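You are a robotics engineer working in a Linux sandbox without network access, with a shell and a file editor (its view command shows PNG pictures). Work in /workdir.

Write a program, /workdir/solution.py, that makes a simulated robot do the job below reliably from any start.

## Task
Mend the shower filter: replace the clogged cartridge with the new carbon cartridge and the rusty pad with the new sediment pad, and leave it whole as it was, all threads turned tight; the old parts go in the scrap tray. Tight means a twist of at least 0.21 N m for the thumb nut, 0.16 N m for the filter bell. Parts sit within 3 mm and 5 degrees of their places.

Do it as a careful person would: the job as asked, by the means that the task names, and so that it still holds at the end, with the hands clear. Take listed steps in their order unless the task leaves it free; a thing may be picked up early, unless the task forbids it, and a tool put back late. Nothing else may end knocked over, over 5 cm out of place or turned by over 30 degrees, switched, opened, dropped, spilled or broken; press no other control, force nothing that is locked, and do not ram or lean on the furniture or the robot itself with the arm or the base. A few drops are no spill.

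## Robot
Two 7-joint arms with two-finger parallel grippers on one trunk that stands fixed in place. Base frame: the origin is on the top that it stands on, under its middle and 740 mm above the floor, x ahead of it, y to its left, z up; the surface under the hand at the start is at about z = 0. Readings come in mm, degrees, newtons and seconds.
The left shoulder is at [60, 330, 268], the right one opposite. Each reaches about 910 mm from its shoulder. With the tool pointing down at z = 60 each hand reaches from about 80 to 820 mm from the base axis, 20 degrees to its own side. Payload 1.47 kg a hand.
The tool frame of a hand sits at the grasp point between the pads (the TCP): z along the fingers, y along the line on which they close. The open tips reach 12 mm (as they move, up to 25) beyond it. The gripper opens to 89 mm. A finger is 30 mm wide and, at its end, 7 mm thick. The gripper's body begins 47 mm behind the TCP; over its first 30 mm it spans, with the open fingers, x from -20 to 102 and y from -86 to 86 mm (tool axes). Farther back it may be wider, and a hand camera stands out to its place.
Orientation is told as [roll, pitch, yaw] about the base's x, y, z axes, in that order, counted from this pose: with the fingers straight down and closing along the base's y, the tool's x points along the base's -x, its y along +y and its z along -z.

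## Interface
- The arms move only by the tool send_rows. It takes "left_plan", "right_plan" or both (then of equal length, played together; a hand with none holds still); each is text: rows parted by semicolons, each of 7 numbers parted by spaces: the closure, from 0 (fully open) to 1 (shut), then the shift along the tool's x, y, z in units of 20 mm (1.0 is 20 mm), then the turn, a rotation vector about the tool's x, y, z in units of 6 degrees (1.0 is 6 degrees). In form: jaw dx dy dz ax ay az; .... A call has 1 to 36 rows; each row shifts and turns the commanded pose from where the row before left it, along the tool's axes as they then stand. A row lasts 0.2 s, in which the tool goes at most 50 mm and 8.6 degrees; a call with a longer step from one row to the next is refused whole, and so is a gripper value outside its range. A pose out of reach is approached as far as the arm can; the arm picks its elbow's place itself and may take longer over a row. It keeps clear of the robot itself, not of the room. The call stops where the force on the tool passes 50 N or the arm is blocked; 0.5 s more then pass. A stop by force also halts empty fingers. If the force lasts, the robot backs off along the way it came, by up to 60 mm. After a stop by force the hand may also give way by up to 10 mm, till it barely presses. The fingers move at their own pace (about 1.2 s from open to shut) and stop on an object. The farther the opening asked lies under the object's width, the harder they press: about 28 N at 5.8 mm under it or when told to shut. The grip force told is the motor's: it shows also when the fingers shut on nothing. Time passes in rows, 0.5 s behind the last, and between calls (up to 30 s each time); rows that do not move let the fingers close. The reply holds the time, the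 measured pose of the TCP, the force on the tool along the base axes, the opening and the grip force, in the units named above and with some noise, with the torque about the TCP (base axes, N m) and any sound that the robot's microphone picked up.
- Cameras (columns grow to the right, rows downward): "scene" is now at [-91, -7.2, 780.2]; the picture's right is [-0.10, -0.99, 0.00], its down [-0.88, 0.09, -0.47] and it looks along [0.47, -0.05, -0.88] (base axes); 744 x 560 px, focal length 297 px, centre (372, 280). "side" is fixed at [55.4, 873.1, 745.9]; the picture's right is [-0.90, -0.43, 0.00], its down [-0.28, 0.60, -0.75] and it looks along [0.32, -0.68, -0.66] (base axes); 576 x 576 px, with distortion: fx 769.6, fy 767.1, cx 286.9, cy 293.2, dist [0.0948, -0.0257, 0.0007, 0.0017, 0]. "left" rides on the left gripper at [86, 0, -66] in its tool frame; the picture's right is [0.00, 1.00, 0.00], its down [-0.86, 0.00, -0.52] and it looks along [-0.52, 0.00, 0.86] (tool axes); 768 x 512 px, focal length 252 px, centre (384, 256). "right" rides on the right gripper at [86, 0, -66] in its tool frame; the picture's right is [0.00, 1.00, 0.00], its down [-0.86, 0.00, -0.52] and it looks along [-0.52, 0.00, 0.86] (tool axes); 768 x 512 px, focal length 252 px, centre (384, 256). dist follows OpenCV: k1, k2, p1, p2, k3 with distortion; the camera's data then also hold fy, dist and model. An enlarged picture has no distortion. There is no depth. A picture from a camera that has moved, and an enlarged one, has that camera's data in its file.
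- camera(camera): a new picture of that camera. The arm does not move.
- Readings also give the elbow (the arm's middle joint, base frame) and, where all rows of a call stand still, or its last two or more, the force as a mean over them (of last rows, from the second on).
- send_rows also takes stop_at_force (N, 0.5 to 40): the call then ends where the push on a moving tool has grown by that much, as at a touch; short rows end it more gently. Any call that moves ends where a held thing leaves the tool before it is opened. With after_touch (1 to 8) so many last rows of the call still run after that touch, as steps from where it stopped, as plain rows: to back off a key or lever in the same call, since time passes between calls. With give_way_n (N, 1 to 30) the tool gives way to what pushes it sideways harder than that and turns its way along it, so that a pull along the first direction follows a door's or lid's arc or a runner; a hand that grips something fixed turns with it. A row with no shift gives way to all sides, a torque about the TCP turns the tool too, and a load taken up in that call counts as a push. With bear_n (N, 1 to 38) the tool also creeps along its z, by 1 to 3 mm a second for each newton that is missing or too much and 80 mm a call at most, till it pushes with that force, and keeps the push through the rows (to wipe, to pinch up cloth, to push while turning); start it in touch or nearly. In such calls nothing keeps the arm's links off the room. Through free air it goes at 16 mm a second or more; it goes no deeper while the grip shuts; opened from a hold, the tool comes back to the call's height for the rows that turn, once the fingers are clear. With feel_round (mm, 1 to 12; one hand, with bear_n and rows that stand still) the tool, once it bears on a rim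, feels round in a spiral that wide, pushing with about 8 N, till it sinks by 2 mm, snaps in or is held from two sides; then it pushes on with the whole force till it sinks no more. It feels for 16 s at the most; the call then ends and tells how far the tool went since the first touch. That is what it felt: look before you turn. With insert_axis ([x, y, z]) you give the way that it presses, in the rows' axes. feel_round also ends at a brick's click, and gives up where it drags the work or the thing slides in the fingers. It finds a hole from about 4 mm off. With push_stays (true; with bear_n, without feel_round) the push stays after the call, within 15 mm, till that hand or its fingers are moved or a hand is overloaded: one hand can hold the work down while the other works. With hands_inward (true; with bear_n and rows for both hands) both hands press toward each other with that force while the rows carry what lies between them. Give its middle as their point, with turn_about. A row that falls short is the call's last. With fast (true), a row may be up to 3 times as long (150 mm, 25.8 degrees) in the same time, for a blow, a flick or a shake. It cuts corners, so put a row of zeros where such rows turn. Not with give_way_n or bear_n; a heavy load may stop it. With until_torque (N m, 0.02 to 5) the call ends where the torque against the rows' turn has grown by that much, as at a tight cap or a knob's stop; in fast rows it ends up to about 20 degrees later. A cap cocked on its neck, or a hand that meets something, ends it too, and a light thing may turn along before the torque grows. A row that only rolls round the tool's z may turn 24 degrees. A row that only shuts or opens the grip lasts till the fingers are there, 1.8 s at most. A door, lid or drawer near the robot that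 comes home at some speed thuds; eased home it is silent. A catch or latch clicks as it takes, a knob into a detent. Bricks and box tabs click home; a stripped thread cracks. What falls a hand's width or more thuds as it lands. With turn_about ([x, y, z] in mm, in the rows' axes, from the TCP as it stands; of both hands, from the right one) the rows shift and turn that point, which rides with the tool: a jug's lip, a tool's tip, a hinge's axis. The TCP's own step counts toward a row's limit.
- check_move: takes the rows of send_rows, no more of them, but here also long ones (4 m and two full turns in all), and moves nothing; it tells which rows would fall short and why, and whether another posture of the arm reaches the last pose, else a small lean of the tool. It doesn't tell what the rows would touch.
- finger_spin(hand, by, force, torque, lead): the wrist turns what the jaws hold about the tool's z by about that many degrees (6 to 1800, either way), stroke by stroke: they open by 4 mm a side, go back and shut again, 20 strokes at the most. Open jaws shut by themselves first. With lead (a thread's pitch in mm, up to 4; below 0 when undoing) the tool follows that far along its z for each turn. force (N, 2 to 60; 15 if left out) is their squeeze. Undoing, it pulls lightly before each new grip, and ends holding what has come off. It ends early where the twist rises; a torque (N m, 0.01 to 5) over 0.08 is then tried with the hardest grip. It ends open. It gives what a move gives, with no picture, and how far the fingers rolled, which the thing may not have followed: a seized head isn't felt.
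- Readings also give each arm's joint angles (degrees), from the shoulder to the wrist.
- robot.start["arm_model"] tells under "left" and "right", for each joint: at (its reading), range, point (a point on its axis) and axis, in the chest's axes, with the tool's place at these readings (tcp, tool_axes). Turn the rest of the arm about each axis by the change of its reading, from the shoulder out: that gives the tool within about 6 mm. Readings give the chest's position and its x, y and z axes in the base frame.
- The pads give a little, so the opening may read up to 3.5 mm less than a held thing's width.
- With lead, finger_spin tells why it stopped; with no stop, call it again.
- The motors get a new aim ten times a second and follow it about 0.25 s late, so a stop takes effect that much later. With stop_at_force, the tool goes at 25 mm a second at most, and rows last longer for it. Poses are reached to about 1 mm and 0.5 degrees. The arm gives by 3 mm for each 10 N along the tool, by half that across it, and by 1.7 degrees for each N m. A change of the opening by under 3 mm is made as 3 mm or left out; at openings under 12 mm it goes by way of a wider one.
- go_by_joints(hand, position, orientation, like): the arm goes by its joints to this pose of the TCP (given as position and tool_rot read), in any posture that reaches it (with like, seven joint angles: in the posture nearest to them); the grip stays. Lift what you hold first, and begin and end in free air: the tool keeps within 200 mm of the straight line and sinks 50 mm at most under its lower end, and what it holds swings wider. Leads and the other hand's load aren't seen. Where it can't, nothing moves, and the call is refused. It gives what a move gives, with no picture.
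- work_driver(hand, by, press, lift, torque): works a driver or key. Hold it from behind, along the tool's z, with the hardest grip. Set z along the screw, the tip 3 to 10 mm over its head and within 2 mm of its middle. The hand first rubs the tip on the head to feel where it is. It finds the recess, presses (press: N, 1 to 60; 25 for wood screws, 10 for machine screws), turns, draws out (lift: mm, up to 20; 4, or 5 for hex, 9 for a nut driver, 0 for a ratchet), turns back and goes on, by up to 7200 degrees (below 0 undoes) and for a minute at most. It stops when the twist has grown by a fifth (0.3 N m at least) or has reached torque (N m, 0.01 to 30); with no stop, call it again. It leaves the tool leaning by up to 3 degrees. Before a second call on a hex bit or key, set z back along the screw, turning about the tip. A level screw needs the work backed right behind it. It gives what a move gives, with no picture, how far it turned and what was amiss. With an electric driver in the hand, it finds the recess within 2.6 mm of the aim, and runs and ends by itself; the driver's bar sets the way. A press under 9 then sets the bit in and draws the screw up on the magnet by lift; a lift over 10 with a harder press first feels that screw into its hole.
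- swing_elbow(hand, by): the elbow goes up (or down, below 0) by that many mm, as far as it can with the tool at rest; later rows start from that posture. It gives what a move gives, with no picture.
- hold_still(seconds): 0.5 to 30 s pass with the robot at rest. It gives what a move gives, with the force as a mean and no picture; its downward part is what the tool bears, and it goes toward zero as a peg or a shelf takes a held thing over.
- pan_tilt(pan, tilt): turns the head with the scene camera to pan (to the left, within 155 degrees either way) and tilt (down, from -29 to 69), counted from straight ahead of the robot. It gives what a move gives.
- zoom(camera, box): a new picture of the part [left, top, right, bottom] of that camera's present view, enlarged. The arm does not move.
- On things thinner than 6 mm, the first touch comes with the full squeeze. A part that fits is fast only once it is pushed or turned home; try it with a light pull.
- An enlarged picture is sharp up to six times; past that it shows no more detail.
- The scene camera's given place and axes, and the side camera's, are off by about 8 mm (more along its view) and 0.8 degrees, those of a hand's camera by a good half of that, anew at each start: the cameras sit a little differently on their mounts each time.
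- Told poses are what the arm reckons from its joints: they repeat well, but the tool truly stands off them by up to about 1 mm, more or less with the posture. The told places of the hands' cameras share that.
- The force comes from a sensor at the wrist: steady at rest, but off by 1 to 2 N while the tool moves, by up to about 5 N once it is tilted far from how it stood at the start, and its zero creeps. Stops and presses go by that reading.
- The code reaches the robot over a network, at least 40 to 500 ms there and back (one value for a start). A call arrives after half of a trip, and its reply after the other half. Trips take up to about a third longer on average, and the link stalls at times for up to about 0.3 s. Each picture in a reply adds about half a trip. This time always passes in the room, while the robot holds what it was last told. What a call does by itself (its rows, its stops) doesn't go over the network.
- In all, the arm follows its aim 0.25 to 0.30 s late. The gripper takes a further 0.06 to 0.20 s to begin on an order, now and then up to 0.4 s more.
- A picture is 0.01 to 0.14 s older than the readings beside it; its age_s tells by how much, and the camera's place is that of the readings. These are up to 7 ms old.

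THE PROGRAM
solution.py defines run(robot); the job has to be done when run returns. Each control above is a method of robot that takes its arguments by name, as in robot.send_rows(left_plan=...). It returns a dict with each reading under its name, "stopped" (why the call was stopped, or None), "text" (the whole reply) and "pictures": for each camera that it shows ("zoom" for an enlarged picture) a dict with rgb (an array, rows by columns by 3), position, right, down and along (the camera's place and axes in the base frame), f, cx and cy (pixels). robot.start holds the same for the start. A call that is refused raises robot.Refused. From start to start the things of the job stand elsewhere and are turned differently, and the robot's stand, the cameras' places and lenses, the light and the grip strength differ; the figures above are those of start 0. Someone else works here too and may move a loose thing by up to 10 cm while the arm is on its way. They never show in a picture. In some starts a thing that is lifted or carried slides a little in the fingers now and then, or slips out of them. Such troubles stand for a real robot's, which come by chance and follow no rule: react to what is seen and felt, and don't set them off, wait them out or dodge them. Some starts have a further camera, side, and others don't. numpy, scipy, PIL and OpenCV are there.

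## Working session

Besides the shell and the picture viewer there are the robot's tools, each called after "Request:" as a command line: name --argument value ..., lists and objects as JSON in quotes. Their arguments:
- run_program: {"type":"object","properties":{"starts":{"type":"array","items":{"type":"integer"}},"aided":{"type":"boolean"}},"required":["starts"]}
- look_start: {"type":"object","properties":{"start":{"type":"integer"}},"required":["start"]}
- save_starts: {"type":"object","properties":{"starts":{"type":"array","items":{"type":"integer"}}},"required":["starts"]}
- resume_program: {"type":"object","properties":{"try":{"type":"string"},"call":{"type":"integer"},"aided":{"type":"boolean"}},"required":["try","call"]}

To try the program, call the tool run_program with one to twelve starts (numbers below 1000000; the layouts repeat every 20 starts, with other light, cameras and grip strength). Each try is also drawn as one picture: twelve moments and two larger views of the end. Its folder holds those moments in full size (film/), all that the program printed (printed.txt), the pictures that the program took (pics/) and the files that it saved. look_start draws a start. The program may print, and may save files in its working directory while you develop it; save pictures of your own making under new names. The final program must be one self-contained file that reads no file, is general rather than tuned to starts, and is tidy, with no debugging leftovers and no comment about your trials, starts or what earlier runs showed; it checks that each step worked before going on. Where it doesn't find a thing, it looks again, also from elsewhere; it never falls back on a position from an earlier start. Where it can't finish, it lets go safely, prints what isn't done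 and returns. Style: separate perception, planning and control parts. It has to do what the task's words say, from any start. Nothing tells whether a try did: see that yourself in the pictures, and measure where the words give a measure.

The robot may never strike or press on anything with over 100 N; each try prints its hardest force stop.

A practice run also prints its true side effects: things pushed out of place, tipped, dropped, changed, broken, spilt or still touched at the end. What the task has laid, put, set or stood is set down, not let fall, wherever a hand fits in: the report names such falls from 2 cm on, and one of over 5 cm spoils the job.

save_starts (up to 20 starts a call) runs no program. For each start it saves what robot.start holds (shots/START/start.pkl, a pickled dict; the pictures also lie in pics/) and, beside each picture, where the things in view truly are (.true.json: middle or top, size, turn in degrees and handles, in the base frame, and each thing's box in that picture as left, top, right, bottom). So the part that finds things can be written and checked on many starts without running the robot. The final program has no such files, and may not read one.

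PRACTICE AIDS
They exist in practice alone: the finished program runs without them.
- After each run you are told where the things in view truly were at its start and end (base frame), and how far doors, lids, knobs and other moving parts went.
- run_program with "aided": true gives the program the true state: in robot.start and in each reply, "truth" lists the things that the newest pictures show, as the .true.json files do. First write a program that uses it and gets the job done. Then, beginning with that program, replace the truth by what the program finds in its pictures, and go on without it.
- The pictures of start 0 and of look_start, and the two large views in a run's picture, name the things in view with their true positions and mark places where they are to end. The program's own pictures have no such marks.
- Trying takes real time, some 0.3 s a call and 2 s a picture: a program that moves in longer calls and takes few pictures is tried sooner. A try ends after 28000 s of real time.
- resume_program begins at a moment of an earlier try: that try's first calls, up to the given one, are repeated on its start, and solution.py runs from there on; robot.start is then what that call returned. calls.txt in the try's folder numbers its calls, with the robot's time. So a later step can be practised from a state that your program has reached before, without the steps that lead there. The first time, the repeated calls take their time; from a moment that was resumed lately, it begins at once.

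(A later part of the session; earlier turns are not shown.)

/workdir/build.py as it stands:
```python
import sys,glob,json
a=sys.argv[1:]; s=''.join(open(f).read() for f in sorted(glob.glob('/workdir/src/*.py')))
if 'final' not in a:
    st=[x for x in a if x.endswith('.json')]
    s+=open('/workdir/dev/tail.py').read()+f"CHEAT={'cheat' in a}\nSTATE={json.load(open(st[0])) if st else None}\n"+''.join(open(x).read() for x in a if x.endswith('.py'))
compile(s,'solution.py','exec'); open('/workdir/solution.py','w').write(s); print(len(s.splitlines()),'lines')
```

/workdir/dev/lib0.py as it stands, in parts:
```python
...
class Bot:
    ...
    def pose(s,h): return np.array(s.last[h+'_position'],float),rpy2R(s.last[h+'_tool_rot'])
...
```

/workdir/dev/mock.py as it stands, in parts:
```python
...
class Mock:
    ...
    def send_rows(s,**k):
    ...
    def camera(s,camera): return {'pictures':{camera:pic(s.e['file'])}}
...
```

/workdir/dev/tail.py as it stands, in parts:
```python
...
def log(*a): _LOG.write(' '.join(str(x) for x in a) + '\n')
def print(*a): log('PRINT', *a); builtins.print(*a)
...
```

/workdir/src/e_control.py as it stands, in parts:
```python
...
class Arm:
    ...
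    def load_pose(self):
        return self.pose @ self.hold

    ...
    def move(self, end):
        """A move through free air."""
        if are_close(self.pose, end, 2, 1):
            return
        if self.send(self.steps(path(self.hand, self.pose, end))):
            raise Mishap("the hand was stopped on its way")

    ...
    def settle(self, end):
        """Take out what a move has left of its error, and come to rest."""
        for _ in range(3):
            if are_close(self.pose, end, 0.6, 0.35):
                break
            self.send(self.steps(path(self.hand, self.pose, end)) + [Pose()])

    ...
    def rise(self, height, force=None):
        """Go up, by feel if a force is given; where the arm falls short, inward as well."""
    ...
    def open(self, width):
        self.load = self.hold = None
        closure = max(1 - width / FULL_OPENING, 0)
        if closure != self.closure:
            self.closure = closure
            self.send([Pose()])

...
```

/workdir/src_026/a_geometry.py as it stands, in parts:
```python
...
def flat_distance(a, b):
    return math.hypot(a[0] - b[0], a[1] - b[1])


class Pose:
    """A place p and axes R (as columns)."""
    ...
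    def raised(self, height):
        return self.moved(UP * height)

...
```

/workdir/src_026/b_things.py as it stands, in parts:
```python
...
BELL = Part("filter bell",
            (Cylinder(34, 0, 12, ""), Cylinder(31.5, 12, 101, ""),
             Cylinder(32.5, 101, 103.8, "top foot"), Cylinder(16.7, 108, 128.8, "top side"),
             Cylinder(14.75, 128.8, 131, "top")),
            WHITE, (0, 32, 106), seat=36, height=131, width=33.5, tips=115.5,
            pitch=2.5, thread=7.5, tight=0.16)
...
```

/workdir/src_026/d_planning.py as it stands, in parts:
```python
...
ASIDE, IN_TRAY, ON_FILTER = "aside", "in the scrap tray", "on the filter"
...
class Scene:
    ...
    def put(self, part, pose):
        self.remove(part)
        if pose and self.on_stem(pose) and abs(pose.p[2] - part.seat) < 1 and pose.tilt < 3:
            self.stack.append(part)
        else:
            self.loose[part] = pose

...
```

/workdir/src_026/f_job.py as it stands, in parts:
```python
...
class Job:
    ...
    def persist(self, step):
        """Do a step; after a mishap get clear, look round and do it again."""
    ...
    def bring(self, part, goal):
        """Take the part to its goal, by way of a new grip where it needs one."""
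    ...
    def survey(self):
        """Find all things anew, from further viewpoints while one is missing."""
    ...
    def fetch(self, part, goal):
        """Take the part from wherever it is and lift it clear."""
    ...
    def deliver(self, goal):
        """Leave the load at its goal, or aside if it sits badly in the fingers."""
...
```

```bash
cd /workdir && for s in 142 149; do echo "== $s"; grep -n "PRINT\|====" runs/026_start$s/log.txt | head -16; n=$(grep -n "bell left the fingers" runs/026_start$s/log.txt | head -1 | cut -d: -f1); sed -n "$((n-22)),$((n+12))p" runs/026_start$s/log.txt | cut -c1-230; done
```

```text
== 142
54:==== filter bell -> aside (call 55)
107:==== thumb nut -> aside (call 110)
185:==== rusty pad -> in the scrap tray (call 190)
216:==== mineral ring -> aside (call 220)
243:==== clogged cartridge -> in the scrap tray (call 247)
274:==== new carbon cartridge -> on the filter (call 277)
308:==== mineral ring -> on the filter (call 310)
338:==== new sediment pad -> on the filter (call 339)
374:==== thumb nut -> on the filter (call 374)
481:==== filter bell -> on the filter (call 482)
496:PRINT Trouble: the filter bell left the fingers.
612:==== filter bell -> on the filter (call 557)
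613:PRINT Trouble: the filter bell is not in sight.
727:==== filter bell -> on the filter (call 614)
728:PRINT Trouble: the filter bell is not in sight.
841:==== filter bell -> on the filter (call 670)
477 ver/fit/screw_on/tighten/press_and_roll/roll t=747.3 l p=[170.2,-6.8,146.6] r=[0.1,0.2,129.9] F=[0.7,-0.3,5.5] Tz=0.51 j7=24 w=28.0/25  
478 ver/fit/screw_on/tighten/press_and_roll/roll t=748.3 l p=[170.1,-6.9,146.6] r=[0.0,0.0,127.1] F=[0.0,1.3,8.4] Tz=0.54 j7=21 w=28.0/25  
479 deliver/release/open t=750.0 l p=[170.1,-6.9,146.5] r=[0.0,0.0,127.1] F=[-0.2,-0.4,-0.1] Tz=-0.02 j7=21 w=46.1/0  
480 deliver/release/move t=750.9 l p=[169.3,-4.9,186.2] r=[-0.1,-0.2,125.7] F=[-0.3,-0.4,0.2] Tz=0.0 j7=20 w=46.1/0  
481 deliver/release t=751.7 l p=[169.1,-5.2,186.6] r=[-0.1,-0.3,125.7] F=[-0.3,-0.4,0.0] Tz=-0.01 j7=20 w=46.1/0  
482 zoom deliver/release/look_at/measure/zoom
   PART thumb nut ok sup 0.98 foot [170.0,-7.4,116.0] freez 115.8 freetilt 0.5 tilt 0.0 col [-0.11,0.15,-0.26] err [-0.0,-0.4,-0.0] Ttilt 0 Tyaw 152.0 0.3s
==== filter bell -> on the filter (call 482)
485 fetch/open t=753.5 l p=[169.1,-5.1,186.5] r=[-0.1,-0.3,125.7] F=[-0.3,-0.4,0.0] Tz=-0.01 j7=20 w=50.0/0  
486 fetch/travel/move t=755.2 l p=[280.5,59.3,184.1] r=[0.0,0.0,150.1] F=[-0.3,-0.3,-0.4] Tz=-0.01 j7=26 w=50.0/0  
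487 fetch/travel/settle t=756.2 l p=[280.1,57.5,186.2] r=[-0.1,0.1,150.0] F=[-0.1,-0.1,-0.2] Tz=-0.02 j7=26 w=50.0/0  
488 fetch/travel/settle t=757.3 l p=[280.0,58.7,184.5] r=[-0.1,0.1,150.0] F=[-0.1,-0.3,-0.1] Tz=-0.01 j7=26 w=50.0/0  
489 zoom fetch/look_at/measure/zoom
   PART filter bell ok sup 0.89 foot [280.5,58.3,-0.2] freez -0.1 freetilt 0.4 tilt 0.0 col [-0.09,0.13,0.15] err [-0.5,-0.7,-0.7] Ttilt 0 Tyaw -175.0 0.4s
491 fetch/settle t=759.0 l p=[280.2,58.6,184.6] r=[0.2,-0.3,150.5] F=[-0.3,-0.4,-0.1] Tz=-0.01 j7=26 w=50.0/0  
492 fetch/settle t=760.1 l p=[281.0,57.7,185.7] r=[-0.1,0.1,150.0] F=[-0.2,-0.3,-0.1] Tz=-0.02 j7=26 w=50.0/0  
493 fetch/settle t=761.2 l p=[279.8,58.6,184.6] r=[-0.1,0.1,150.0] F=[-0.1,-0.2,-0.2] Tz=-0.01 j7=26 w=50.0/0  
494 fetch/feel_to t=763.6 l p=[280.5,58.3,139.1] r=[0.3,0.3,150.5] F=[-0.2,-0.3,0.1] Tz=-0.02 j7=26 w=50.0/0  
495 fetch/settle t=764.7 l p=[280.5,58.3,140.3] r=[0.2,-0.4,150.0] F=[-0.2,-0.2,-0.2] Tz=-0.01 j7=25 w=50.0/0  
496 fetch/settle t=765.7 l p=[280.8,58.3,140.2] r=[-0.1,0.0,150.0] F=[-0.1,-0.1,-0.2] Tz=-0.01 j7=26 w=50.0/0  
497 fetch/grip t=767.2 l p=[280.8,58.3,140.2] r=[-0.1,0.0,150.0] F=[0.1,0.0,-0.2] Tz=-0.01 j7=26 w=33.2/28  
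498 fetch/rise/move t=768.6 l p=[280.5,58.7,289.2] r=[-0.1,0.1,149.9] F=[0.1,-0.3,-0.4] Tz=-0.01 j7=27 w=22.0/0 STOP stopped in row 4 (left hand): the held thing left the tool; the commanded pose is now the measured one 
PRINT Trouble: the filter bell left the fingers.
499 recover/get_clear/open t=769.8 l p=[280.8,58.3,289.0] r=[-0.1,0.1,150.0] F=[-0.2,-0.1,0.1] Tz=0.0 j7=27 w=44.0/0  
500 recover/survey/open t=771.5 l p=[280.8,58.3,288.9] r=[-0.1,0.1,150.0] F=[-0.1,-0.1,0.0] Tz=-0.01 j7=27 w=88.8/0  [('heard', 'thud')]
502 recover/survey/visit/travel/move t=776.0 l p=[219.7,0.6,401.1] r=[-0.2,-0.1,-0.2] F=[-0.1,-0.6,-0.2] Tz=-0.01 j7=-105 w=88.8/0  
503 recover/survey/visit/travel/settle t=777.1 l p=[220.1,-0.7,399.3] r=[0.3,0.0,0.0] F=[0.1,-0.2,0.0] Tz=-0.01 j7=-105 w=88.8/0  
504 recover/survey/visit/travel/settle t=778.1 l p=[219.9,0.6,400.6] r=[-0.2,-0.1,0.0] F=[-0.2,-0.2,-0.2] Tz=0.0 j7=-105 w=88.8/0  
505 recover/survey/visit/travel/settle t=779.2 l p=[220.1,-0.2,399.4] r=[0.2,0.5,0.0] F=[0.0,-0.1,-0.3] Tz=0.0 j7=-106 w=88.8/0  
506 recover/survey/look t=780.1 l p=[220.1,-0.2,399.4] r=[0.2,0.4,0.0] F=[0.0,-0.1,-0.3] Tz=0.0 j7=-106 w=88.8/0  
507 camera recover/survey/look
508 zoom recover/survey/search_head/zoom
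   FINDHEAD ok sup 0.84 p [170.2,-6.6,-1.5] yaw 92.7 err [0.2,0.4,-1.5] Ttilt 0 Tyaw -87.0 0.1s
   TRAY ok sup 1.00 p [231.0,-167.5,-0.0] yaw 89.7 err [-1.0,0.5,-0.0] Ttilt 0 Tyaw -90.0
509 zoom recover/survey/search_part/measure/zoom
== 149
56:==== filter bell -> aside (call 57)
113:==== thumb nut -> aside (call 116)
198:==== rusty pad -> in the scrap tray (call 203)
232:==== mineral ring -> aside (call 236)
262:==== clogged cartridge -> in the scrap tray (call 266)
289:==== new carbon cartridge -> on the filter (call 292)
321:==== mineral ring -> on the filter (call 322)
336:PRINT Trouble: the mineral ring left the fingers.
360:==== mineral ring -> on the filter (call 353)
392:==== new sediment pad -> on the filter (call 384)
426:==== thumb nut -> on the filter (call 417)
526:==== filter bell -> on the filter (call 518)
538:PRINT Trouble: the filter bell left the fingers.
648:==== filter bell -> on the filter (call 586)
649:PRINT Trouble: the filter bell is not in sight.
759:==== filter bell -> on the filter (call 641)
510 ver/fit/screw_on/tighten/press_and_roll/roll t=749.5 l p=[228.4,127.2,147.2] r=[0.2,0.1,172.7] F=[-0.9,1.2,8.7] Tz=0.28 j7=48 w=27.6/27  
511 ver/fit/screw_on/tighten/press_and_roll/roll t=750.5 l p=[228.6,127.1,147.2] r=[0.1,0.1,170.3] F=[-1.6,1.3,9.0] Tz=0.47 j7=46 w=28.1/26  
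512 ver/fit/screw_on/tighten/press_and_roll/roll t=751.5 l p=[228.6,127.1,147.1] r=[0.3,0.4,167.3] F=[-0.2,0.6,6.6] Tz=0.53 j7=44 w=28.1/27  
513 ver/fit/screw_on/tighten/press_and_roll/roll t=752.5 l p=[228.6,127.0,146.9] r=[0.2,0.5,164.4] F=[2.1,0.9,5.5] Tz=0.54 j7=41 w=28.3/27  
514 ver/fit/screw_on/tighten/press_and_roll/roll t=753.6 l p=[228.6,126.9,146.7] r=[0.0,0.3,161.5] F=[0.6,1.9,8.3] Tz=0.47 j7=39 w=28.8/28  
515 deliver/release/open t=755.2 l p=[228.7,126.9,146.5] r=[0.0,0.3,161.5] F=[0.0,1.3,0.3] Tz=-0.02 j7=39 w=46.0/0  
516 deliver/release/move t=756.0 l p=[226.7,128.2,187.1] r=[0.0,0.3,159.9] F=[0.2,1.2,0.3] Tz=-0.01 j7=37 w=46.0/0  
517 deliver/release t=756.9 l p=[226.8,128.2,186.9] r=[-0.1,0.1,159.9] F=[0.2,1.3,0.3] Tz=-0.01 j7=37 w=46.0/0  
518 zoom deliver/release/look_at/measure/zoom
   PART thumb nut ok sup 0.94 foot [227.8,127.2,116.0] freez 115.7 freetilt 0.3 tilt 0.0 col [-0.08,0.15,-0.38] err [-0.2,0.2,-0.0] Ttilt 0 Tyaw 146.0 0.3s
==== filter bell -> on the filter (call 518)
521 fetch/open t=758.7 l p=[226.8,128.3,186.8] r=[-0.1,0.1,160.0] F=[0.4,1.3,0.5] Tz=-0.01 j7=37 w=49.9/0  
522 fetch/travel/move t=761.1 l p=[252.4,-257.5,184.5] r=[-0.1,-0.4,124.6] F=[0.1,0.9,0.7] Tz=-0.02 j7=16 w=49.9/0  
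523 fetch/travel/settle t=762.1 l p=[250.8,-257.6,184.8] r=[0.2,0.2,124.7] F=[0.1,1.2,0.2] Tz=-0.02 j7=16 w=49.9/0  
524 zoom fetch/look_at/measure/zoom
   PART filter bell ok sup 0.78 foot [250.8,-259.4,-0.1] freez -0.1 freetilt 0.5 tilt 0.0 col [-0.08,0.15,0.17] err [0.8,0.6,-0.6] Ttilt 0 Tyaw 129.0 0.3s
526 fetch/settle t=763.9 l p=[251.2,-259.7,184.9] r=[0.2,0.2,124.7] F=[0.2,1.1,0.0] Tz=-0.02 j7=16 w=49.9/0  
527 fetch/feel_to t=766.3 l p=[250.0,-259.2,139.6] r=[0.0,-0.3,124.7] F=[0.3,1.4,0.4] Tz=-0.01 j7=16 w=49.9/0  
528 fetch/settle t=767.3 l p=[250.7,-259.0,140.1] r=[-0.2,0.4,124.7] F=[0.4,1.3,0.3] Tz=-0.02 j7=16 w=49.9/0  
529 fetch/settle t=768.4 l p=[250.9,-259.3,140.2] r=[0.0,-0.3,124.7] F=[0.0,1.2,0.5] Tz=-0.02 j7=16 w=49.9/0  
530 fetch/grip t=769.8 l p=[250.9,-259.3,140.2] r=[0.0,-0.2,124.7] F=[0.0,1.1,0.6] Tz=-0.02 j7=16 w=34.0/28  
531 fetch/rise/move t=771.4 l p=[251.2,-259.9,290.6] r=[0.1,-0.2,124.7] F=[0.2,1.3,0.2] Tz=-0.02 j7=16 w=22.8/0 STOP stopped in row 4 (left hand): the held thing left the tool; the commanded pose is now the measured one 
PRINT Trouble: the filter bell left the fingers.
532 recover/get_clear/open t=772.6 l p=[251.2,-259.8,290.8] r=[0.0,-0.2,124.7] F=[0.2,1.3,0.2] Tz=-0.02 j7=16 w=44.9/0  [('heard', 'thud, thud')]
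533 recover/survey/open t=774.2 l p=[251.3,-259.8,290.6] r=[0.0,-0.2,124.7] F=[0.2,1.5,0.4] Tz=-0.02 j7=16 w=88.8/0  [('heard', 'thud')]
535 recover/survey/visit/travel/move t=778.3 l p=[219.6,0.0,399.6] r=[0.0,-0.1,0.1] F=[0.1,1.4,0.3] Tz=-0.01 j7=-115 w=88.8/0  
536 recover/survey/look t=779.1 l p=[219.7,-0.2,399.3] r=[0.1,-0.1,0.2] F=[0.3,1.1,0.1] Tz=-0.02 j7=-115 w=88.8/0  
537 camera recover/survey/look
538 zoom recover/survey/search_head/zoom
   FINDHEAD ok sup 1.00 p [227.3,126.5,0.9] yaw 68.6 err [-0.7,-0.5,0.9] Ttilt 0 Tyaw -111.0 0.1s
   TRAY ok sup 0.88 p [288.3,-77.0,-0.0] yaw 78.5 err [0.3,2.0,-0.0] Ttilt 0 Tyaw -102.0
539 zoom recover/survey/search_part/measure/zoom
   PART rusty pad ok sup 0.95 foot [282.9,-111.8,2.7] freez 2.1 freetilt 1.7 tilt 0.0 col [0.35,-0.37,-0.33] err [0.9,1.2,-1.3] Ttilt 0 Tyaw -172.0 0.2s
540 zoom recover/survey/search_part/measure/zoom
   PART clogged cartridge ok sup 0.78 foot [295.2,-43.6,4.6] freez 6.0 freetilt 2.8 tilt 0.0 col [0.06,-0.12,-0.38] err [0.2,1.4,0.6] Ttilt 0 Tyaw -129.0 0.3s
```

```bash
cd /workdir; grep -l "left the fingers" runs/*/printed.txt | while read f; do echo $f $(grep "left the fingers" $f | tr '\n' ' '); done
```

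```text
runs/017_start118/printed.txt Trouble: the filter bell left the fingers. Trouble: the thumb nut left the fingers. Trouble: the rusty pad left the fingers. Trouble: the mineral ring left the fingers. Trouble: the clogged cartridge left the fingers. Trouble: the new carbon cartridge left the fingers. Trouble: the mineral ring left the fingers. Trouble: the new sediment pad left the fingers.
runs/017_start119/printed.txt Trouble: the filter bell left the fingers. Trouble: the thumb nut left the fingers.
runs/017_start120/printed.txt Trouble: the filter bell left the fingers. Trouble: the thumb nut left the fingers. Trouble: the rusty pad left the fingers. Trouble: the mineral ring left the fingers. Trouble: the clogged cartridge left the fingers. Trouble: the new carbon cartridge left the fingers. Trouble: the mineral ring left the fingers. Trouble: the new sediment pad left the fingers.
runs/017_start121/printed.txt Trouble: the filter bell left the fingers. Trouble: the thumb nut left the fingers. Trouble: the rusty pad left the fingers. Trouble: the mineral ring left the fingers. Trouble: the clogged cartridge left the fingers. Trouble: the new carbon cartridge left the fingers. Trouble: the mineral ring left the fingers. Trouble: the new sediment pad left the fingers.
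runs/018_start126/printed.txt Trouble: the filter bell left the fingers.
runs/018_start129/printed.txt Trouble: the clogged cartridge left the fingers.
runs/018_start130/printed.txt Trouble: the clogged cartridge left the fingers.
runs/020_start100/printed.txt Trouble: the filter bell left the fingers.
runs/023_start102/printed.txt Trouble: the filter bell left the fingers.
runs/024_start135/printed.txt Trouble: the new sediment pad left the fingers.
runs/026_start142/printed.txt Trouble: the filter bell left the fingers.
runs/026_start149/printed.txt Trouble: the mineral ring left the fingers. Trouble: the filter bell left the fingers.
```

```bash
cd /workdir && sed -n '495,500p' runs/026_start142/calls.txt | cut -c1-420; cat > dev/x_watch.py <<'EOF'
def main(job, spy):
    r = spy.r
    rep = r.send_rows(left_plan=ROWS); log('t', rep['t'], rep['left_position'], rep['left_grip_width'], rep['stopped'], [(k, rep[k]) for k in rep if 'heard' in k])
    for i in range(8):
        rep = r.camera(camera='scene')
        T = [t for t in rep.get('truth', []) if 'bell' in t['name']]
        log(rep.get('t'), T and (T[0]['centre'], T[0]['tilt'], T[0]['yaw']), [(k, rep[k]) for k in rep if 'heard' in k])
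EOF
```

```text
495 764.7 s send_rows
496 765.7 s send_rows
497 767.2 s send_rows
498 768.6 s send_rows
499 769.8 s send_rows
500 771.5 s send_rows
```

```bash
cd /workdir && cat > dev/x_watch.py <<'EOF'
def main(job, spy):
    r = spy.r
    try: job.fetch(BELL, ON_FILTER); log('no slip'); return
    except Mishap as m: log('mishap', m)
    for i in range(8):
        rep = r.camera(camera='scene')
        T = [t for t in rep.get('truth', []) if 'bell' in t['name']]
        log(rep.get('t'), T and (T[0]['centre'], T[0]['tilt'], T[0]['yaw']), [(k, rep[k]) for k in rep if 'heard' in k])
EOF
python build.py runs/026_start142/state_482.json dev/x_watch.py
```

```text
1727 lines
```

Request:
resume_program --try "026_start142" --call 482 --aided true

```text
start 142: the program ran to its end; ended at 768 s after 22 calls; force stops 0; side effects: none; picture: runs/027_start142/film.png
truly, at the start (base frame, mm): filter head middle [171.0, -7.0, 64.0], turned -84.0 degrees; new carbon cartridge middle [188.0, 243.0, 26.0], turned -21.0 degrees; mineral ring middle [171.0, -7.0, 96.0], turned -84.0 degrees; new sediment pad middle [283.0, 197.0, 14.0], turned 128.0 degrees; filter bell middle [171.0, -7.0, 102.0], turned -84.0 degrees; clogged cartridge middle [171.0, -7.0, 67.0], turned -84.0 degrees; rusty pad middle [171.0, -7.0, 110.0], turned -84.0 degrees; scrap top [232.0, -168.0, 4.0], turned -90.0 degrees; shower filter leaflet middle [455.0, 247.0, 133.0], turned -90.0 degrees; yellow t-shirt middle [420.0, -96.0, 28.0], its own corners (two of the hem, then the upper outer ends) [[357.0, -78.0, 2.0], [386.0, -165.0, 2.0], [416.0, -192.0, 1.0], [376.0, -14.0, 1.0]], the middle of its top edge [520.0, -117.0, 2.0], 20% lying open; folded blue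 t-shirt middle [417.0, -425.0, 31.0], turned -89.0 degrees; folded blue t-shirt middle [427.0, -420.0, 10.0], turned -91.0 degrees; scrap tray middle [232.0, -168.0, 15.0], turned -90.0 degrees; spares board middle [245.0, 209.0, 4.0], turned -94.0 degrees; iron heat dial middle [770.0, -125.0, 218.0], turned to 0.0 degrees (shut 0.0, open 270.0); iron middle [770.0, -140.0, 215.0], turned 90.0 degrees
truly, at the end (base frame, mm): filter head middle [170.0, -7.0, 64.0], turned -87.0 degrees; new carbon cartridge middle [170.0, -6.0, 67.0], turned -65.0 degrees; mineral ring middle [170.0, -7.0, 96.0], turned -73.0 degrees; new sediment pad middle [170.0, -7.0, 110.0], turned 80.0 degrees; thumb nut middle [170.0, -7.0, 123.0], turned 152.0 degrees; filter bell middle [145.0, 260.0, 35.0], turned 120.0 degrees; clogged cartridge middle [231.0, -202.0, 25.0], turned -123.0 degrees; rusty pad middle [231.0, -132.0, 10.0], turned -64.0 degrees; scrap top [232.0, -168.0, 4.0], turned -90.0 degrees; spares board middle [246.0, 209.0, 4.0], turned -94.0 degrees; shower filter leaflet middle [455.0, 247.0, 133.0], turned -90.0 degrees; yellow t-shirt middle [420.0, -96.0, 28.0], its own corners (two of the hem, then the upper outer ends) [[357.0, -78.0, 2.0], [386.0, -165.0, 2.0], [416.0, -192.0, 1.0], [376.0, -14.0, 1.0]], the middle of its top edge [520.0, -117.0, 2.0], 20% lying open; scrap tray middle [232.0, -168.0, 15.0], turned -90.0 degrees
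truly, parts that move: iron heat dial turns from 0 (shut) to 270 (open) degrees: 0 at the start, 0 to 0 on the way, 0 at the end
```

```bash
cd /workdir && tail -16 runs/027_start142/log.txt | cut -c1-220; ls runs/027_start142/pics | tail -20
```

```text
9 fetch/feel_to t=760.4 l p=[280.5,58.3,139.5] r=[0.0,-0.1,150.1] F=[-0.2,-0.4,0.0] Tz=0.0 j7=25 w=50.0/0  
10 fetch/settle t=761.5 l p=[280.4,58.3,139.4] r=[0.0,0.0,150.0] F=[-0.2,-0.3,-0.1] Tz=0.0 j7=25 w=50.0/0  
11 fetch/settle t=762.5 l p=[280.0,59.5,140.5] r=[0.0,0.0,150.0] F=[-0.1,-0.5,-0.1] Tz=-0.01 j7=25 w=50.0/0  
12 fetch/settle t=763.8 l p=[280.3,58.2,140.4] r=[0.0,0.0,150.0] F=[0.0,-0.4,-0.3] Tz=-0.01 j7=25 w=50.0/0  
13 fetch/grip t=765.3 l p=[280.3,58.2,140.5] r=[-0.2,0.4,150.1] F=[-0.1,-0.1,-0.1] Tz=0.0 j7=26 w=33.2/28  
14 fetch/rise/move t=766.7 l p=[280.5,57.9,289.1] r=[-0.2,0.5,150.0] F=[-0.1,-0.3,-0.2] Tz=-0.02 j7=27 w=22.0/0 STOP stopped in row 4 (left hand): the held thing left the tool; the commanded pose is now the measured one 
mishap the filter bell left the fingers
None ([168.0, 203.0, 39.0], 100, 139.0) []
None ([147.0, 254.0, 36.0], 96, 118.0) []
None ([145.0, 260.0, 35.0], 95, 120.0) []
None ([145.0, 260.0, 35.0], 94, 120.0) []
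None ([145.0, 260.0, 35.0], 94, 120.0) []
None ([145.0, 260.0, 35.0], 95, 120.0) []
None ([145.0, 260.0, 35.0], 95, 120.0) []
None ([145.0, 260.0, 35.0], 95, 120.0) []
END t 766.7 calls 14
535_zoom.json
535_zoom.png
541_zoom.json
541_zoom.png
550_scene.json
550_scene.png
551_scene.json
551_scene.png
552_scene.json
552_scene.png
553_scene.json
553_scene.png
554_scene.json
554_scene.png
555_scene.json
555_scene.png
556_scene.json
556_scene.png
557_scene.json
557_scene.png
```

```bash
cd /workdir && for d in 018_start126 018_start129 018_start130 024_start135 026_start149; do echo "== $d"; n=$(grep -n "left the fingers" runs/$d/log.txt | head -1 | cut -d: -f1); part=$(sed -n "${n}p" runs/$d/log.txt | sed 's/.*Trouble: the \(.*\) left the.*/\1/'); sed -n "$((n-1))p" runs/$d/log.txt | cut -c1-170; tail -n +$n runs/$d/log.txt | grep "PART $part\|TOPPLED $part" | head -2 | cut -c1-200; done; git -C /workdir log 2>/dev/null | head -1; grep -n "SQUEEZE\|part.width - " src_018/*.py | head -3
```

```text
== 018_start126
96 set_down/lower/feel_to t=143.4 l p=[140.8,189.2,204.9] r=[-0.3,-0.1,139.7] F=[0.0,-0.8,0.2] Tz=0.01 j7=24 w=0.0 STOP stopped in row 19 (left hand): the held thing left
   PART filter bell NONE sup 0.37 foot [132.7,259.8,6.7] freez 6.7 freetilt 9.3 tilt 9.3 col [-0.09,0.16,0.29] err [-1.4,23.0,-1.7] Ttilt 34 Tyaw 178.0 0.5s
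   PART filter bell NONE sup 0.19 foot [118.1,-247.6,8.5] freez 8.5 freetilt 13.3 tilt 13.3 col [-0.09,0.15,0.18] err [-22.9,-476.5,-0.7] Ttilt 34 Tyaw 178.0 0.4s
== 018_start129
303 recover/survey/visit/travel/move t=426.2 l p=[219.6,0.7,399.8] r=[-0.1,-0.1,-0.3] F=[-0.2,-0.3,0.2] Tz=0.01 j7=-121 w=28.0 STOP stopped in row 11 (left hand): the hel
   PART clogged cartridge NONE sup 0.12 foot [57.4,241.7,4.0] freez 4.0 freetilt 8.0 tilt 8.0 col [0.02,-0.04,-0.11] err [0.2,-641.2,718.8] Ttilt 136 Tyaw 57.0 (old) 0.4s
   PART clogged cartridge NONE sup 0.16 foot [131.3,345.3,4.2] freez 4.2 freetilt 13.3 tilt 13.3 col [0.04,-0.08,-0.23] err [74.0,-529.9,718.6] Ttilt 136 Tyaw 57.0 (old) 0.4s
== 018_start130
261 fetch/feel_to t=368.4 l p=[165.1,-15.7,141.6] r=[0.1,0.1,109.3] F=[0.2,0.1,0.1] Tz=-0.02 j7=-0 w=29.9 STOP stopped in row 11 (left hand): the held thing left the tool
   PART clogged cartridge ok sup 0.62 foot [164.7,-15.0,49.7] freez 38.6 freetilt 10.2 tilt 0.0 col [0.04,-0.13,-0.46] err [-0.3,-0.0,3.7] Ttilt 0 Tyaw -70.0 0.4s
   PART clogged cartridge ok sup 0.71 foot [163.8,-16.6,46.0] freez 47.3 freetilt 1.5 tilt 0.0 col [0.06,-0.14,-0.68] err [-1.2,-1.6,0.0] Ttilt 0 Tyaw -70.0 0.4s
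== 024_start135
360 deliver/carry/travel/move t=613.1 l p=[235.0,40.9,187.2] r=[4.5,1.4,70.6] F=[0.5,0.9,0.8] Tz=-0.02 j7=-55 w=38.8/0 STOP stopped in row 7 (left hand): the held thing l
   PART new sediment pad ok sup 1.00 foot [215.4,26.5,6.9] freez 6.9 freetilt 15.6 tilt 15.6 col [-0.11,0.15,0.24] err [0.9,-1.0,0.6] Ttilt 164 Tyaw -33.0 0.2s
   PART new sediment pad ok sup 1.00 foot [214.6,27.3,6.6] freez 6.6 freetilt 15.6 tilt 15.6 col [-0.09,0.15,0.19] err [0.1,-0.3,0.3] Ttilt 164 Tyaw -33.0 0.2s
== 026_start149
338 fetch/rise/move t=476.0 l p=[328.2,70.8,178.1] r=[0.0,-0.2,4.0] F=[0.0,1.1,0.2] Tz=-0.02 j7=-94 w=38.9/0 STOP stopped in row 4 (left hand): the held thing left the to
   PART mineral ring ok sup 0.97 foot [327.6,73.2,-0.3] freez -0.5 freetilt 0.8 tilt 0.0 col [-0.43,0.15,0.18] err [-0.4,1.2,-0.3] Ttilt 0 Tyaw 153.0 0.2s
   PART mineral ring ok sup 0.99 foot [327.7,72.5,-0.7] freez -0.8 freetilt 0.8 tilt 0.0 col [-0.29,0.16,0.16] err [-0.3,0.5,-0.7] Ttilt 0 Tyaw 153.0 0.6s
```

```bash
cd /workdir && cat > dev/x_watch.py <<'EOF'
SQUEEZE = 3
def main(job, spy):
    r = spy.r
    try: job.fetch(BELL, ON_FILTER); log('no slip'); return
    except Mishap as m: log('mishap', m)
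    for i in range(4):
        rep = r.camera(camera='scene')
        T = [t for t in rep.get('truth', []) if 'bell' in t['name']]
        print(T and (T[0]['centre'], T[0]['tilt'], T[0]['yaw']))
EOF
python build.py runs/026_start142/state_482.json dev/x_watch.py
```

```text
1728 lines
```

Request:
resume_program --try "026_start142" --call 482 --aided true

```text
start 142: the program ran to its end; ended at 768 s after 15 calls; force stops 0; side effects: sf bell is still touched; picture: runs/028_start142/film.png
truly, at the start (base frame, mm): filter head middle [171.0, -7.0, 64.0], turned -84.0 degrees; new carbon cartridge middle [188.0, 243.0, 26.0], turned -21.0 degrees; mineral ring middle [171.0, -7.0, 96.0], turned -84.0 degrees; new sediment pad middle [283.0, 197.0, 14.0], turned 128.0 degrees; filter bell middle [171.0, -7.0, 102.0], turned -84.0 degrees; clogged cartridge middle [171.0, -7.0, 67.0], turned -84.0 degrees; rusty pad middle [171.0, -7.0, 110.0], turned -84.0 degrees; scrap top [232.0, -168.0, 4.0], turned -90.0 degrees; shower filter leaflet middle [455.0, 247.0, 133.0], turned -90.0 degrees; yellow t-shirt middle [420.0, -96.0, 28.0], its own corners (two of the hem, then the upper outer ends) [[357.0, -78.0, 2.0], [386.0, -165.0, 2.0], [416.0, -192.0, 1.0], [376.0, -14.0, 1.0]], the middle of its top edge [520.0, -117.0, 2.0], 20% lying open; folded blue t-shirt middle [417.0, -425.0, 31.0], turned -89.0 degrees; folded blue t-shirt middle [427.0, -420.0, 10.0], turned -91.0 degrees; scrap tray middle [232.0, -168.0, 15.0], turned -90.0 degrees; spares board middle [245.0, 209.0, 4.0], turned -94.0 degrees; iron heat dial middle [770.0, -125.0, 218.0], turned to 0.0 degrees (shut 0.0, open 270.0); iron middle [770.0, -140.0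, 215.0], turned 90.0 degrees
truly, at the end (base frame, mm): filter head middle [170.0, -7.0, 64.0], turned -87.0 degrees; new carbon cartridge middle [170.0, -6.0, 67.0], turned -65.0 degrees; mineral ring middle [170.0, -7.0, 96.0], turned -73.0 degrees; new sediment pad middle [170.0, -7.0, 110.0], turned 80.0 degrees; thumb nut middle [170.0, -7.0, 123.0], turned 152.0 degrees; filter bell middle [281.0, 59.0, 218.0], turned -175.0 degrees; clogged cartridge middle [231.0, -202.0, 25.0], turned -123.0 degrees; rusty pad middle [231.0, -132.0, 10.0], turned -64.0 degrees; scrap top [232.0, -168.0, 4.0], turned -90.0 degrees; spares board middle [245.0, 209.0, 4.0], turned -94.0 degrees; shower filter leaflet middle [455.0, 247.0, 133.0], turned -90.0 degrees; yellow t-shirt middle [420.0, -96.0, 28.0], its own corners (two of the hem, then the upper outer ends) [[357.0, -78.0, 2.0], [386.0, -165.0, 2.0], [416.0, -192.0, 1.0], [376.0, -14.0, 1.0]], the middle of its top edge [520.0, -117.0, 2.0], 20% lying open; scrap tray middle [232.0, -168.0, 15.0], turned -90.0 degrees
truly, parts that move: iron heat dial turns from 0 (shut) to 270 (open) degrees: 0 at the start, 0 to 0 on the way, 0 at the end
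```

```bash
cd /workdir && tail -9 $(ls -d runs/* | tail -1)/log.txt | cut -c1-200
```

```text
   PART filter bell ok sup 0.85 foot [280.2,58.5,-0.3] freez -0.3 freetilt 0.1 tilt 0.0 col [-0.09,0.14,0.04] err [-0.8,-0.5,-0.8] Ttilt 0 Tyaw -175.0 0.4s
10 fetch/settle t=759.9 l p=[280.4,58.6,184.8] r=[0.2,0.3,149.8] F=[-0.4,-0.2,0.1] Tz=-0.01 j7=26 w=50.0/0  
11 fetch/settle t=761.0 l p=[280.5,58.5,184.8] r=[-0.3,0.0,149.8] F=[-0.1,-0.1,-0.1] Tz=-0.01 j7=26 w=50.0/0  
12 fetch/settle t=762.0 l p=[280.6,58.5,184.7] r=[0.0,-0.4,150.3] F=[-0.1,-0.1,-0.1] Tz=0.0 j7=26 w=50.0/0  
13 fetch/feel_to t=764.5 l p=[280.5,58.3,140.3] r=[0.1,0.2,149.8] F=[-0.2,-0.1,-0.2] Tz=0.0 j7=26 w=50.0/0  
14 fetch/grip t=766.5 l p=[280.5,58.4,140.1] r=[0.1,0.2,149.8] F=[-0.1,0.0,0.0] Tz=0.0 j7=26 w=33.2/17  
15 fetch/rise/move t=767.9 l p=[280.6,58.5,291.9] r=[0.1,0.1,149.8] F=[-0.2,-0.4,-1.2] Tz=-0.01 j7=27 w=33.2/16  
no slip
END t 767.9 calls 15
```

```bash
cd /workdir
cat > dev/x_fall.py <<'EOF'
# plain drops of the bell from several heights: how far does it go?
def main(job, spy):
    job.persist(job.begin); job.persist(lambda: job.bring(BELL, ASIDE))
    def truth():
        for _ in range(3): rep = spy.r.camera(camera='scene')
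        T = [t for t in rep.get('truth', []) if 'bell' in t['name']]
        return T[0] if T else None
    def stand():
        for _ in range(3):
            if not job.arm.load: job.fetch(BELL, ASIDE)
            job.deliver(ASIDE)
            if job.scene.loose[BELL].tilt < 5: return
    for h in (20, 40, 40, 60, 60, 80, 80, 110, 110, 150, 150, 150):
        arm = job.arm
        try:
            job.persist(lambda: arm.load or job.fetch(BELL, ASIDE))
            arm = job.arm; p = arm.load_pose.p
            end = arm.pose.raised(h - p[2]); arm.move(end); arm.settle(end); p = arm.load_pose.p
            arm.open(BELL.width + 20); arm.rise(330); arm.robot.hold_still(seconds=2)
            T = truth()
            log('FALL', h, T and (round(flat_distance(T['centre'], p)), T['tilt'], T['centre']))
            if not T or T['centre'][2] < 0: return
            if T['tilt'] < 5 and T['centre'][2] < 68: job.scene.put(BELL, Pose([*T['centre'][:2], 0]))
            else:
                job.scene.put(BELL, None); job.survey(); job.persist(stand)
        except Mishap as m:
            log('FALL END', m); return
EOF
python build.py dev/x_fall.py
```

```text
1746 lines
```

Request:
run_program --starts '[143,146,150,154]' --aided true

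```text
start 143: the program ran to its end; ended at 1190 s after 666 calls; force stops 0; side effects: none; picture: runs/029_start143/film.png
truly, at the start (base frame, mm): filter head middle [214.0, 71.0, 64.0], turned -71.0 degrees; new carbon cartridge middle [231.0, 350.0, 26.0], turned -110.0 degrees; mineral ring middle [214.0, 71.0, 96.0], turned -71.0 degrees; new sediment pad middle [311.0, 275.0, 14.0], turned -57.0 degrees; thumb nut middle [214.0, 71.0, 123.0], turned -71.0 degrees; filter bell middle [214.0, 71.0, 102.0], turned -71.0 degrees; clogged cartridge middle [214.0, 71.0, 67.0], turned -71.0 degrees; rusty pad middle [214.0, 71.0, 110.0], turned -71.0 degrees; scrap top [285.0, -95.0, 4.0], turned -90.0 degrees; shower filter leaflet middle [467.0, 351.0, 133.0], turned -91.0 degrees; spares board middle [290.0, 291.0, 4.0], turned -92.0 degrees; yellow t-shirt middle [470.0, 4.0, 28.0], its own corners (two of the hem, then the upper outer ends) [[407.0, 22.0, 2.0], [436.0, -65.0, 2.0], [466.0, -92.0, 1.0], [426.0, 86.0, 1.0]], the middle of its top edge [570.0, -17.0, 2.0], 20% lying open; scrap tray middle [285.0, -95.0, 15.0], turned -90.0 degrees; folded blue t-shirt middle [467.0, -325.0, 31.0], turned -89.0 degrees; folded blue t-shirt middle [477.0, -321.0, 10.0], turned -91.0 degrees
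truly, at the end (base frame, mm): filter head middle [214.0, 71.0, 64.0], turned -71.0 degrees; new carbon cartridge middle [230.0, 350.0, 26.0], turned -110.0 degrees; mineral ring middle [214.0, 71.0, 96.0], turned -71.0 degrees; new sediment pad middle [246.0, 296.0, 14.0], turned -54.0 degrees; thumb nut middle [214.0, 71.0, 123.0], turned -71.0 degrees; filter bell middle [342.0, 255.0, 39.0], turned 167.0 degrees; clogged cartridge middle [214.0, 71.0, 67.0], turned -71.0 degrees; rusty pad middle [214.0, 71.0, 110.0], turned -71.0 degrees; scrap top [285.0, -95.0, 4.0], turned -90.0 degrees; shower filter leaflet middle [470.0, 352.0, 133.0], turned -91.0 degrees; spares board middle [290.0, 291.0, 4.0], turned -92.0 degrees
Trouble: the filter bell is not where it was expected.
Trouble: the filter bell is not in sight.
Trouble: the filter bell is not in sight.
Trouble: the filter bell is not in sight.
Trouble: the filter bell is not in sight.
Trouble: the filter bell is not in sight.
Trouble: the filter bell is not in sight.
Trouble: the filter bell is not in sight.

start 146: the program ran to its end; ended at 900 s after 602 calls; force stops 2, the hardest at 66 N; side effects: none; picture: runs/029_start146/film.png
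truly, at the start (base frame, mm): filter head middle [227.0, 20.0, 64.0], turned -76.0 degrees; new carbon cartridge middle [285.0, 270.0, 29.0], turned -166.0 degrees; mineral ring middle [227.0, 20.0, 96.0], turned -76.0 degrees; new sediment pad middle [315.0, 184.0, 14.0], turned 147.0 degrees; thumb nut middle [227.0, 20.0, 123.0], turned -76.0 degrees; filter bell middle [227.0, 20.0, 102.0], turned -76.0 degrees; clogged cartridge middle [227.0, 20.0, 67.0], turned -76.0 degrees; rusty pad middle [227.0, 20.0, 110.0], turned -76.0 degrees; scrap top [280.0, -193.0, 4.0], turned -74.0 degrees; shower filter leaflet middle [484.0, 327.0, 133.0], turned -94.0 degrees; yellow t-shirt middle [470.0, -96.0, 28.0], its own corners (two of the hem, then the upper outer ends) [[407.0, -78.0, 2.0], [436.0, -165.0, 2.0], [466.0, -192.0, 1.0], [426.0, -14.0, 1.0]], the middle of its top edge [570.0, -117.0, 2.0], 20% lying open; spares board middle [295.0, 192.0, 4.0], turned -86.0 degrees; scrap tray middle [280.0, -193.0, 15.0], turned -74.0 degrees; folded blue t-shirt middle [467.0, -425.0, 31.0], turned -89.0 degrees
truly, at the end (base frame, mm): filter head middle [228.0, 20.0, 64.0], turned -76.0 degrees; new carbon cartridge middle [285.0, 273.0, 29.0], turned -163.0 degrees; mineral ring middle [228.0, 20.0, 96.0], turned -76.0 degrees; new sediment pad middle [319.0, 188.0, 14.0], turned 150.0 degrees; thumb nut middle [228.0, 20.0, 123.0], turned -76.0 degrees; filter bell middle [407.0, 86.0, 33.0], turned -63.0 degrees; clogged cartridge middle [228.0, 20.0, 67.0], turned -76.0 degrees; rusty pad middle [228.0, 20.0, 110.0], turned -76.0 degrees; scrap top [280.0, -193.0, 4.0], turned -74.0 degrees; scrap tray middle [280.0, -193.0, 15.0], turned -74.0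 degrees; spares board middle [299.0, 195.0, 4.0], turned -84.0 degrees
Trouble: the filter bell left the fingers.
Trouble: the filter bell is not in sight.
Trouble: the filter bell is not in sight.
Trouble: the filter bell is not in sight.
Trouble: the left arm cannot reach the filter bell.
Trouble: the right arm cannot reach the filter bell.
Trouble: the left arm cannot reach the filter bell.
Trouble: the right arm cannot reach the filter bell.

start 150: the program ran to its end; ended at 461 s after 330 calls; force stops 0; side effects: none; picture: runs/029_start150/film.png
truly, at the start (base frame, mm): filter head middle [165.0, -15.0, 64.0], turned -65.0 degrees; new carbon cartridge middle [252.0, 279.0, 29.0], turned -113.0 degrees; mineral ring middle [165.0, -15.0, 96.0], turned -65.0 degrees; new sediment pad middle [299.0, 184.0, 13.0], turned 112.0 degrees; thumb nut middle [165.0, -15.0, 123.0], turned -65.0 degrees; filter bell middle [165.0, -15.0, 102.0], turned -65.0 degrees; clogged cartridge middle [165.0, -15.0, 67.0], turned -65.0 degrees; rusty pad middle [165.0, -15.0, 110.0], turned -65.0 degrees; scrap top [239.0, -189.0, 4.0], turned -86.0 degrees; yellow t-shirt middle [420.0, -96.0, 28.0], its own corners (two of the hem, then the upper outer ends) [[357.0, -78.0, 2.0], [386.0, -165.0, 2.0], [416.0, -192.0, 1.0], [376.0, -14.0, 1.0]], the middle of its top edge [520.0, -117.0, 2.0], 20% lying open; scrap tray middle [239.0, -189.0, 15.0], turned -86.0 degrees; folded blue t-shirt middle [417.0, -425.0, 31.0], turned -89.0 degrees; folded blue t-shirt middle [427.0, -420.0, 10.0], turned -91.0 degrees; spares board middle [248.0, 196.0, 4.0], turned -86.0 degrees; shower filter leaflet middle [446.0, 330.0, 133.0], turned -89.0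 degrees
truly, at the end (base frame, mm): filter head middle [166.0, -16.0, 64.0], turned -62.0 degrees; new carbon cartridge middle [252.0, 279.0, 29.0], turned -113.0 degrees; mineral ring middle [166.0, -16.0, 96.0], turned -62.0 degrees; new sediment pad middle [277.0, 235.0, 14.0], turned 114.0 degrees; thumb nut middle [166.0, -16.0, 123.0], turned -62.0 degrees; filter bell middle [325.0, 140.0, 33.0], turned 166.0 degrees; clogged cartridge middle [166.0, -16.0, 67.0], turned -62.0 degrees; rusty pad middle [166.0, -16.0, 110.0], turned -62.0 degrees; scrap top [239.0, -189.0, 4.0], turned -86.0 degrees; yellow t-shirt middle [420.0, -96.0, 28.0], its own corners (two of the hem, then the upper outer ends) [[357.0, -78.0, 2.0], [386.0, -165.0, 2.0], [416.0, -192.0, 1.0], [376.0, -14.0, 1.0]], the middle of its top edge [520.0, -117.0, 2.0], 20% lying open; scrap tray middle [239.0, -189.0, 15.0], turned -86.0 degrees; spares board middle [247.0, 197.0, 4.0], turned -87.0 degrees
Trouble: the left arm cannot reach the filter bell.
Trouble: the right arm cannot reach the filter bell.
Trouble: the left arm cannot reach the filter bell.
Trouble: the right arm cannot reach the filter bell.
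Trouble: the left arm cannot reach the filter bell.
Trouble: the right arm cannot reach the filter bell.
Trouble: the left arm cannot reach the filter bell.

start 154: the program ran to its end; ended at 863 s after 679 calls; force stops 0; side effects: sf bell on the floor; picture: runs/029_start154/film.png
truly, at the start (base frame, mm): filter head middle [238.0, 82.0, 64.0], turned -83.0 degrees; new carbon cartridge middle [323.0, 370.0, 26.0], turned 175.0 degrees; mineral ring middle [238.0, 82.0, 96.0], turned -83.0 degrees; new sediment pad middle [313.0, 259.0, 14.0], turned 68.0 degrees; thumb nut middle [238.0, 82.0, 123.0], turned -83.0 degrees; filter bell middle [238.0, 82.0, 102.0], turned -83.0 degrees; clogged cartridge middle [238.0, 82.0, 67.0], turned -83.0 degrees; rusty pad middle [238.0, 82.0, 110.0], turned -83.0 degrees; scrap top [300.0, -95.0, 4.0], turned -92.0 degrees; iron heat dial middle [820.0, -25.0, 218.0], turned to 0.0 degrees (shut 0.0, open 270.0); shower filter leaflet middle [508.0, 432.0, 133.0], turned -89.0 degrees; yellow t-shirt middle [470.0, 4.0, 28.0], its own corners (two of the hem, then the upper outer ends) [[407.0, 22.0, 2.0], [436.0, -65.0, 2.0], [466.0, -92.0, 1.0], [426.0, 86.0, 1.0]], the middle of its top edge [570.0, -17.0, 2.0], 20% lying open; iron middle [820.0, -40.0, 215.0], turned 90.0 degrees; spares board middle [285.0, 275.0, 4.0], turned -99.0 degrees; folded blue t-shirt middle [467.0, -325.0, 31.0], turned -89.0 degrees; scrap tray middle [300.0, -95.0, 15.0], turned -92.0 degrees
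truly, at the end (base frame, mm): filter head middle [238.0, 83.0, 64.0], turned -80.0 degrees; new carbon cartridge middle [323.0, 370.0, 26.0], turned 175.0 degrees; mineral ring middle [238.0, 83.0, 96.0], turned -80.0 degrees; new sediment pad middle [313.0, 259.0, 14.0], turned 68.0 degrees; thumb nut middle [238.0, 83.0, 123.0], turned -80.0 degrees; filter bell middle [11.0, -1024.0, -707.0], turned -179.0 degrees; clogged cartridge middle [238.0, 83.0, 67.0], turned -80.0 degrees; rusty pad middle [238.0, 83.0, 110.0], turned -80.0 degrees; scrap top [300.0, -95.0, 4.0], turned -92.0 degrees; folded blue t-shirt middle [471.0, -318.0, 31.0], turned -83.0 degrees; scrap tray middle [300.0, -95.0, 15.0], turned -92.0 degrees; folded blue t-shirt middle [478.0, -320.0, 10.0], turned -91.0 degrees
truly, parts that move: iron heat dial turns from 0 (shut) to 270 (open) degrees: 0 at the start, 0 to 0 on the way, 0 at the end
Trouble: the left arm cannot reach the filter bell.
Trouble: the right arm cannot reach the filter bell.
Trouble: the left arm cannot reach the filter bell.
Trouble: the right arm cannot reach the filter bell.
Trouble: the left arm cannot reach the filter bell.
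```

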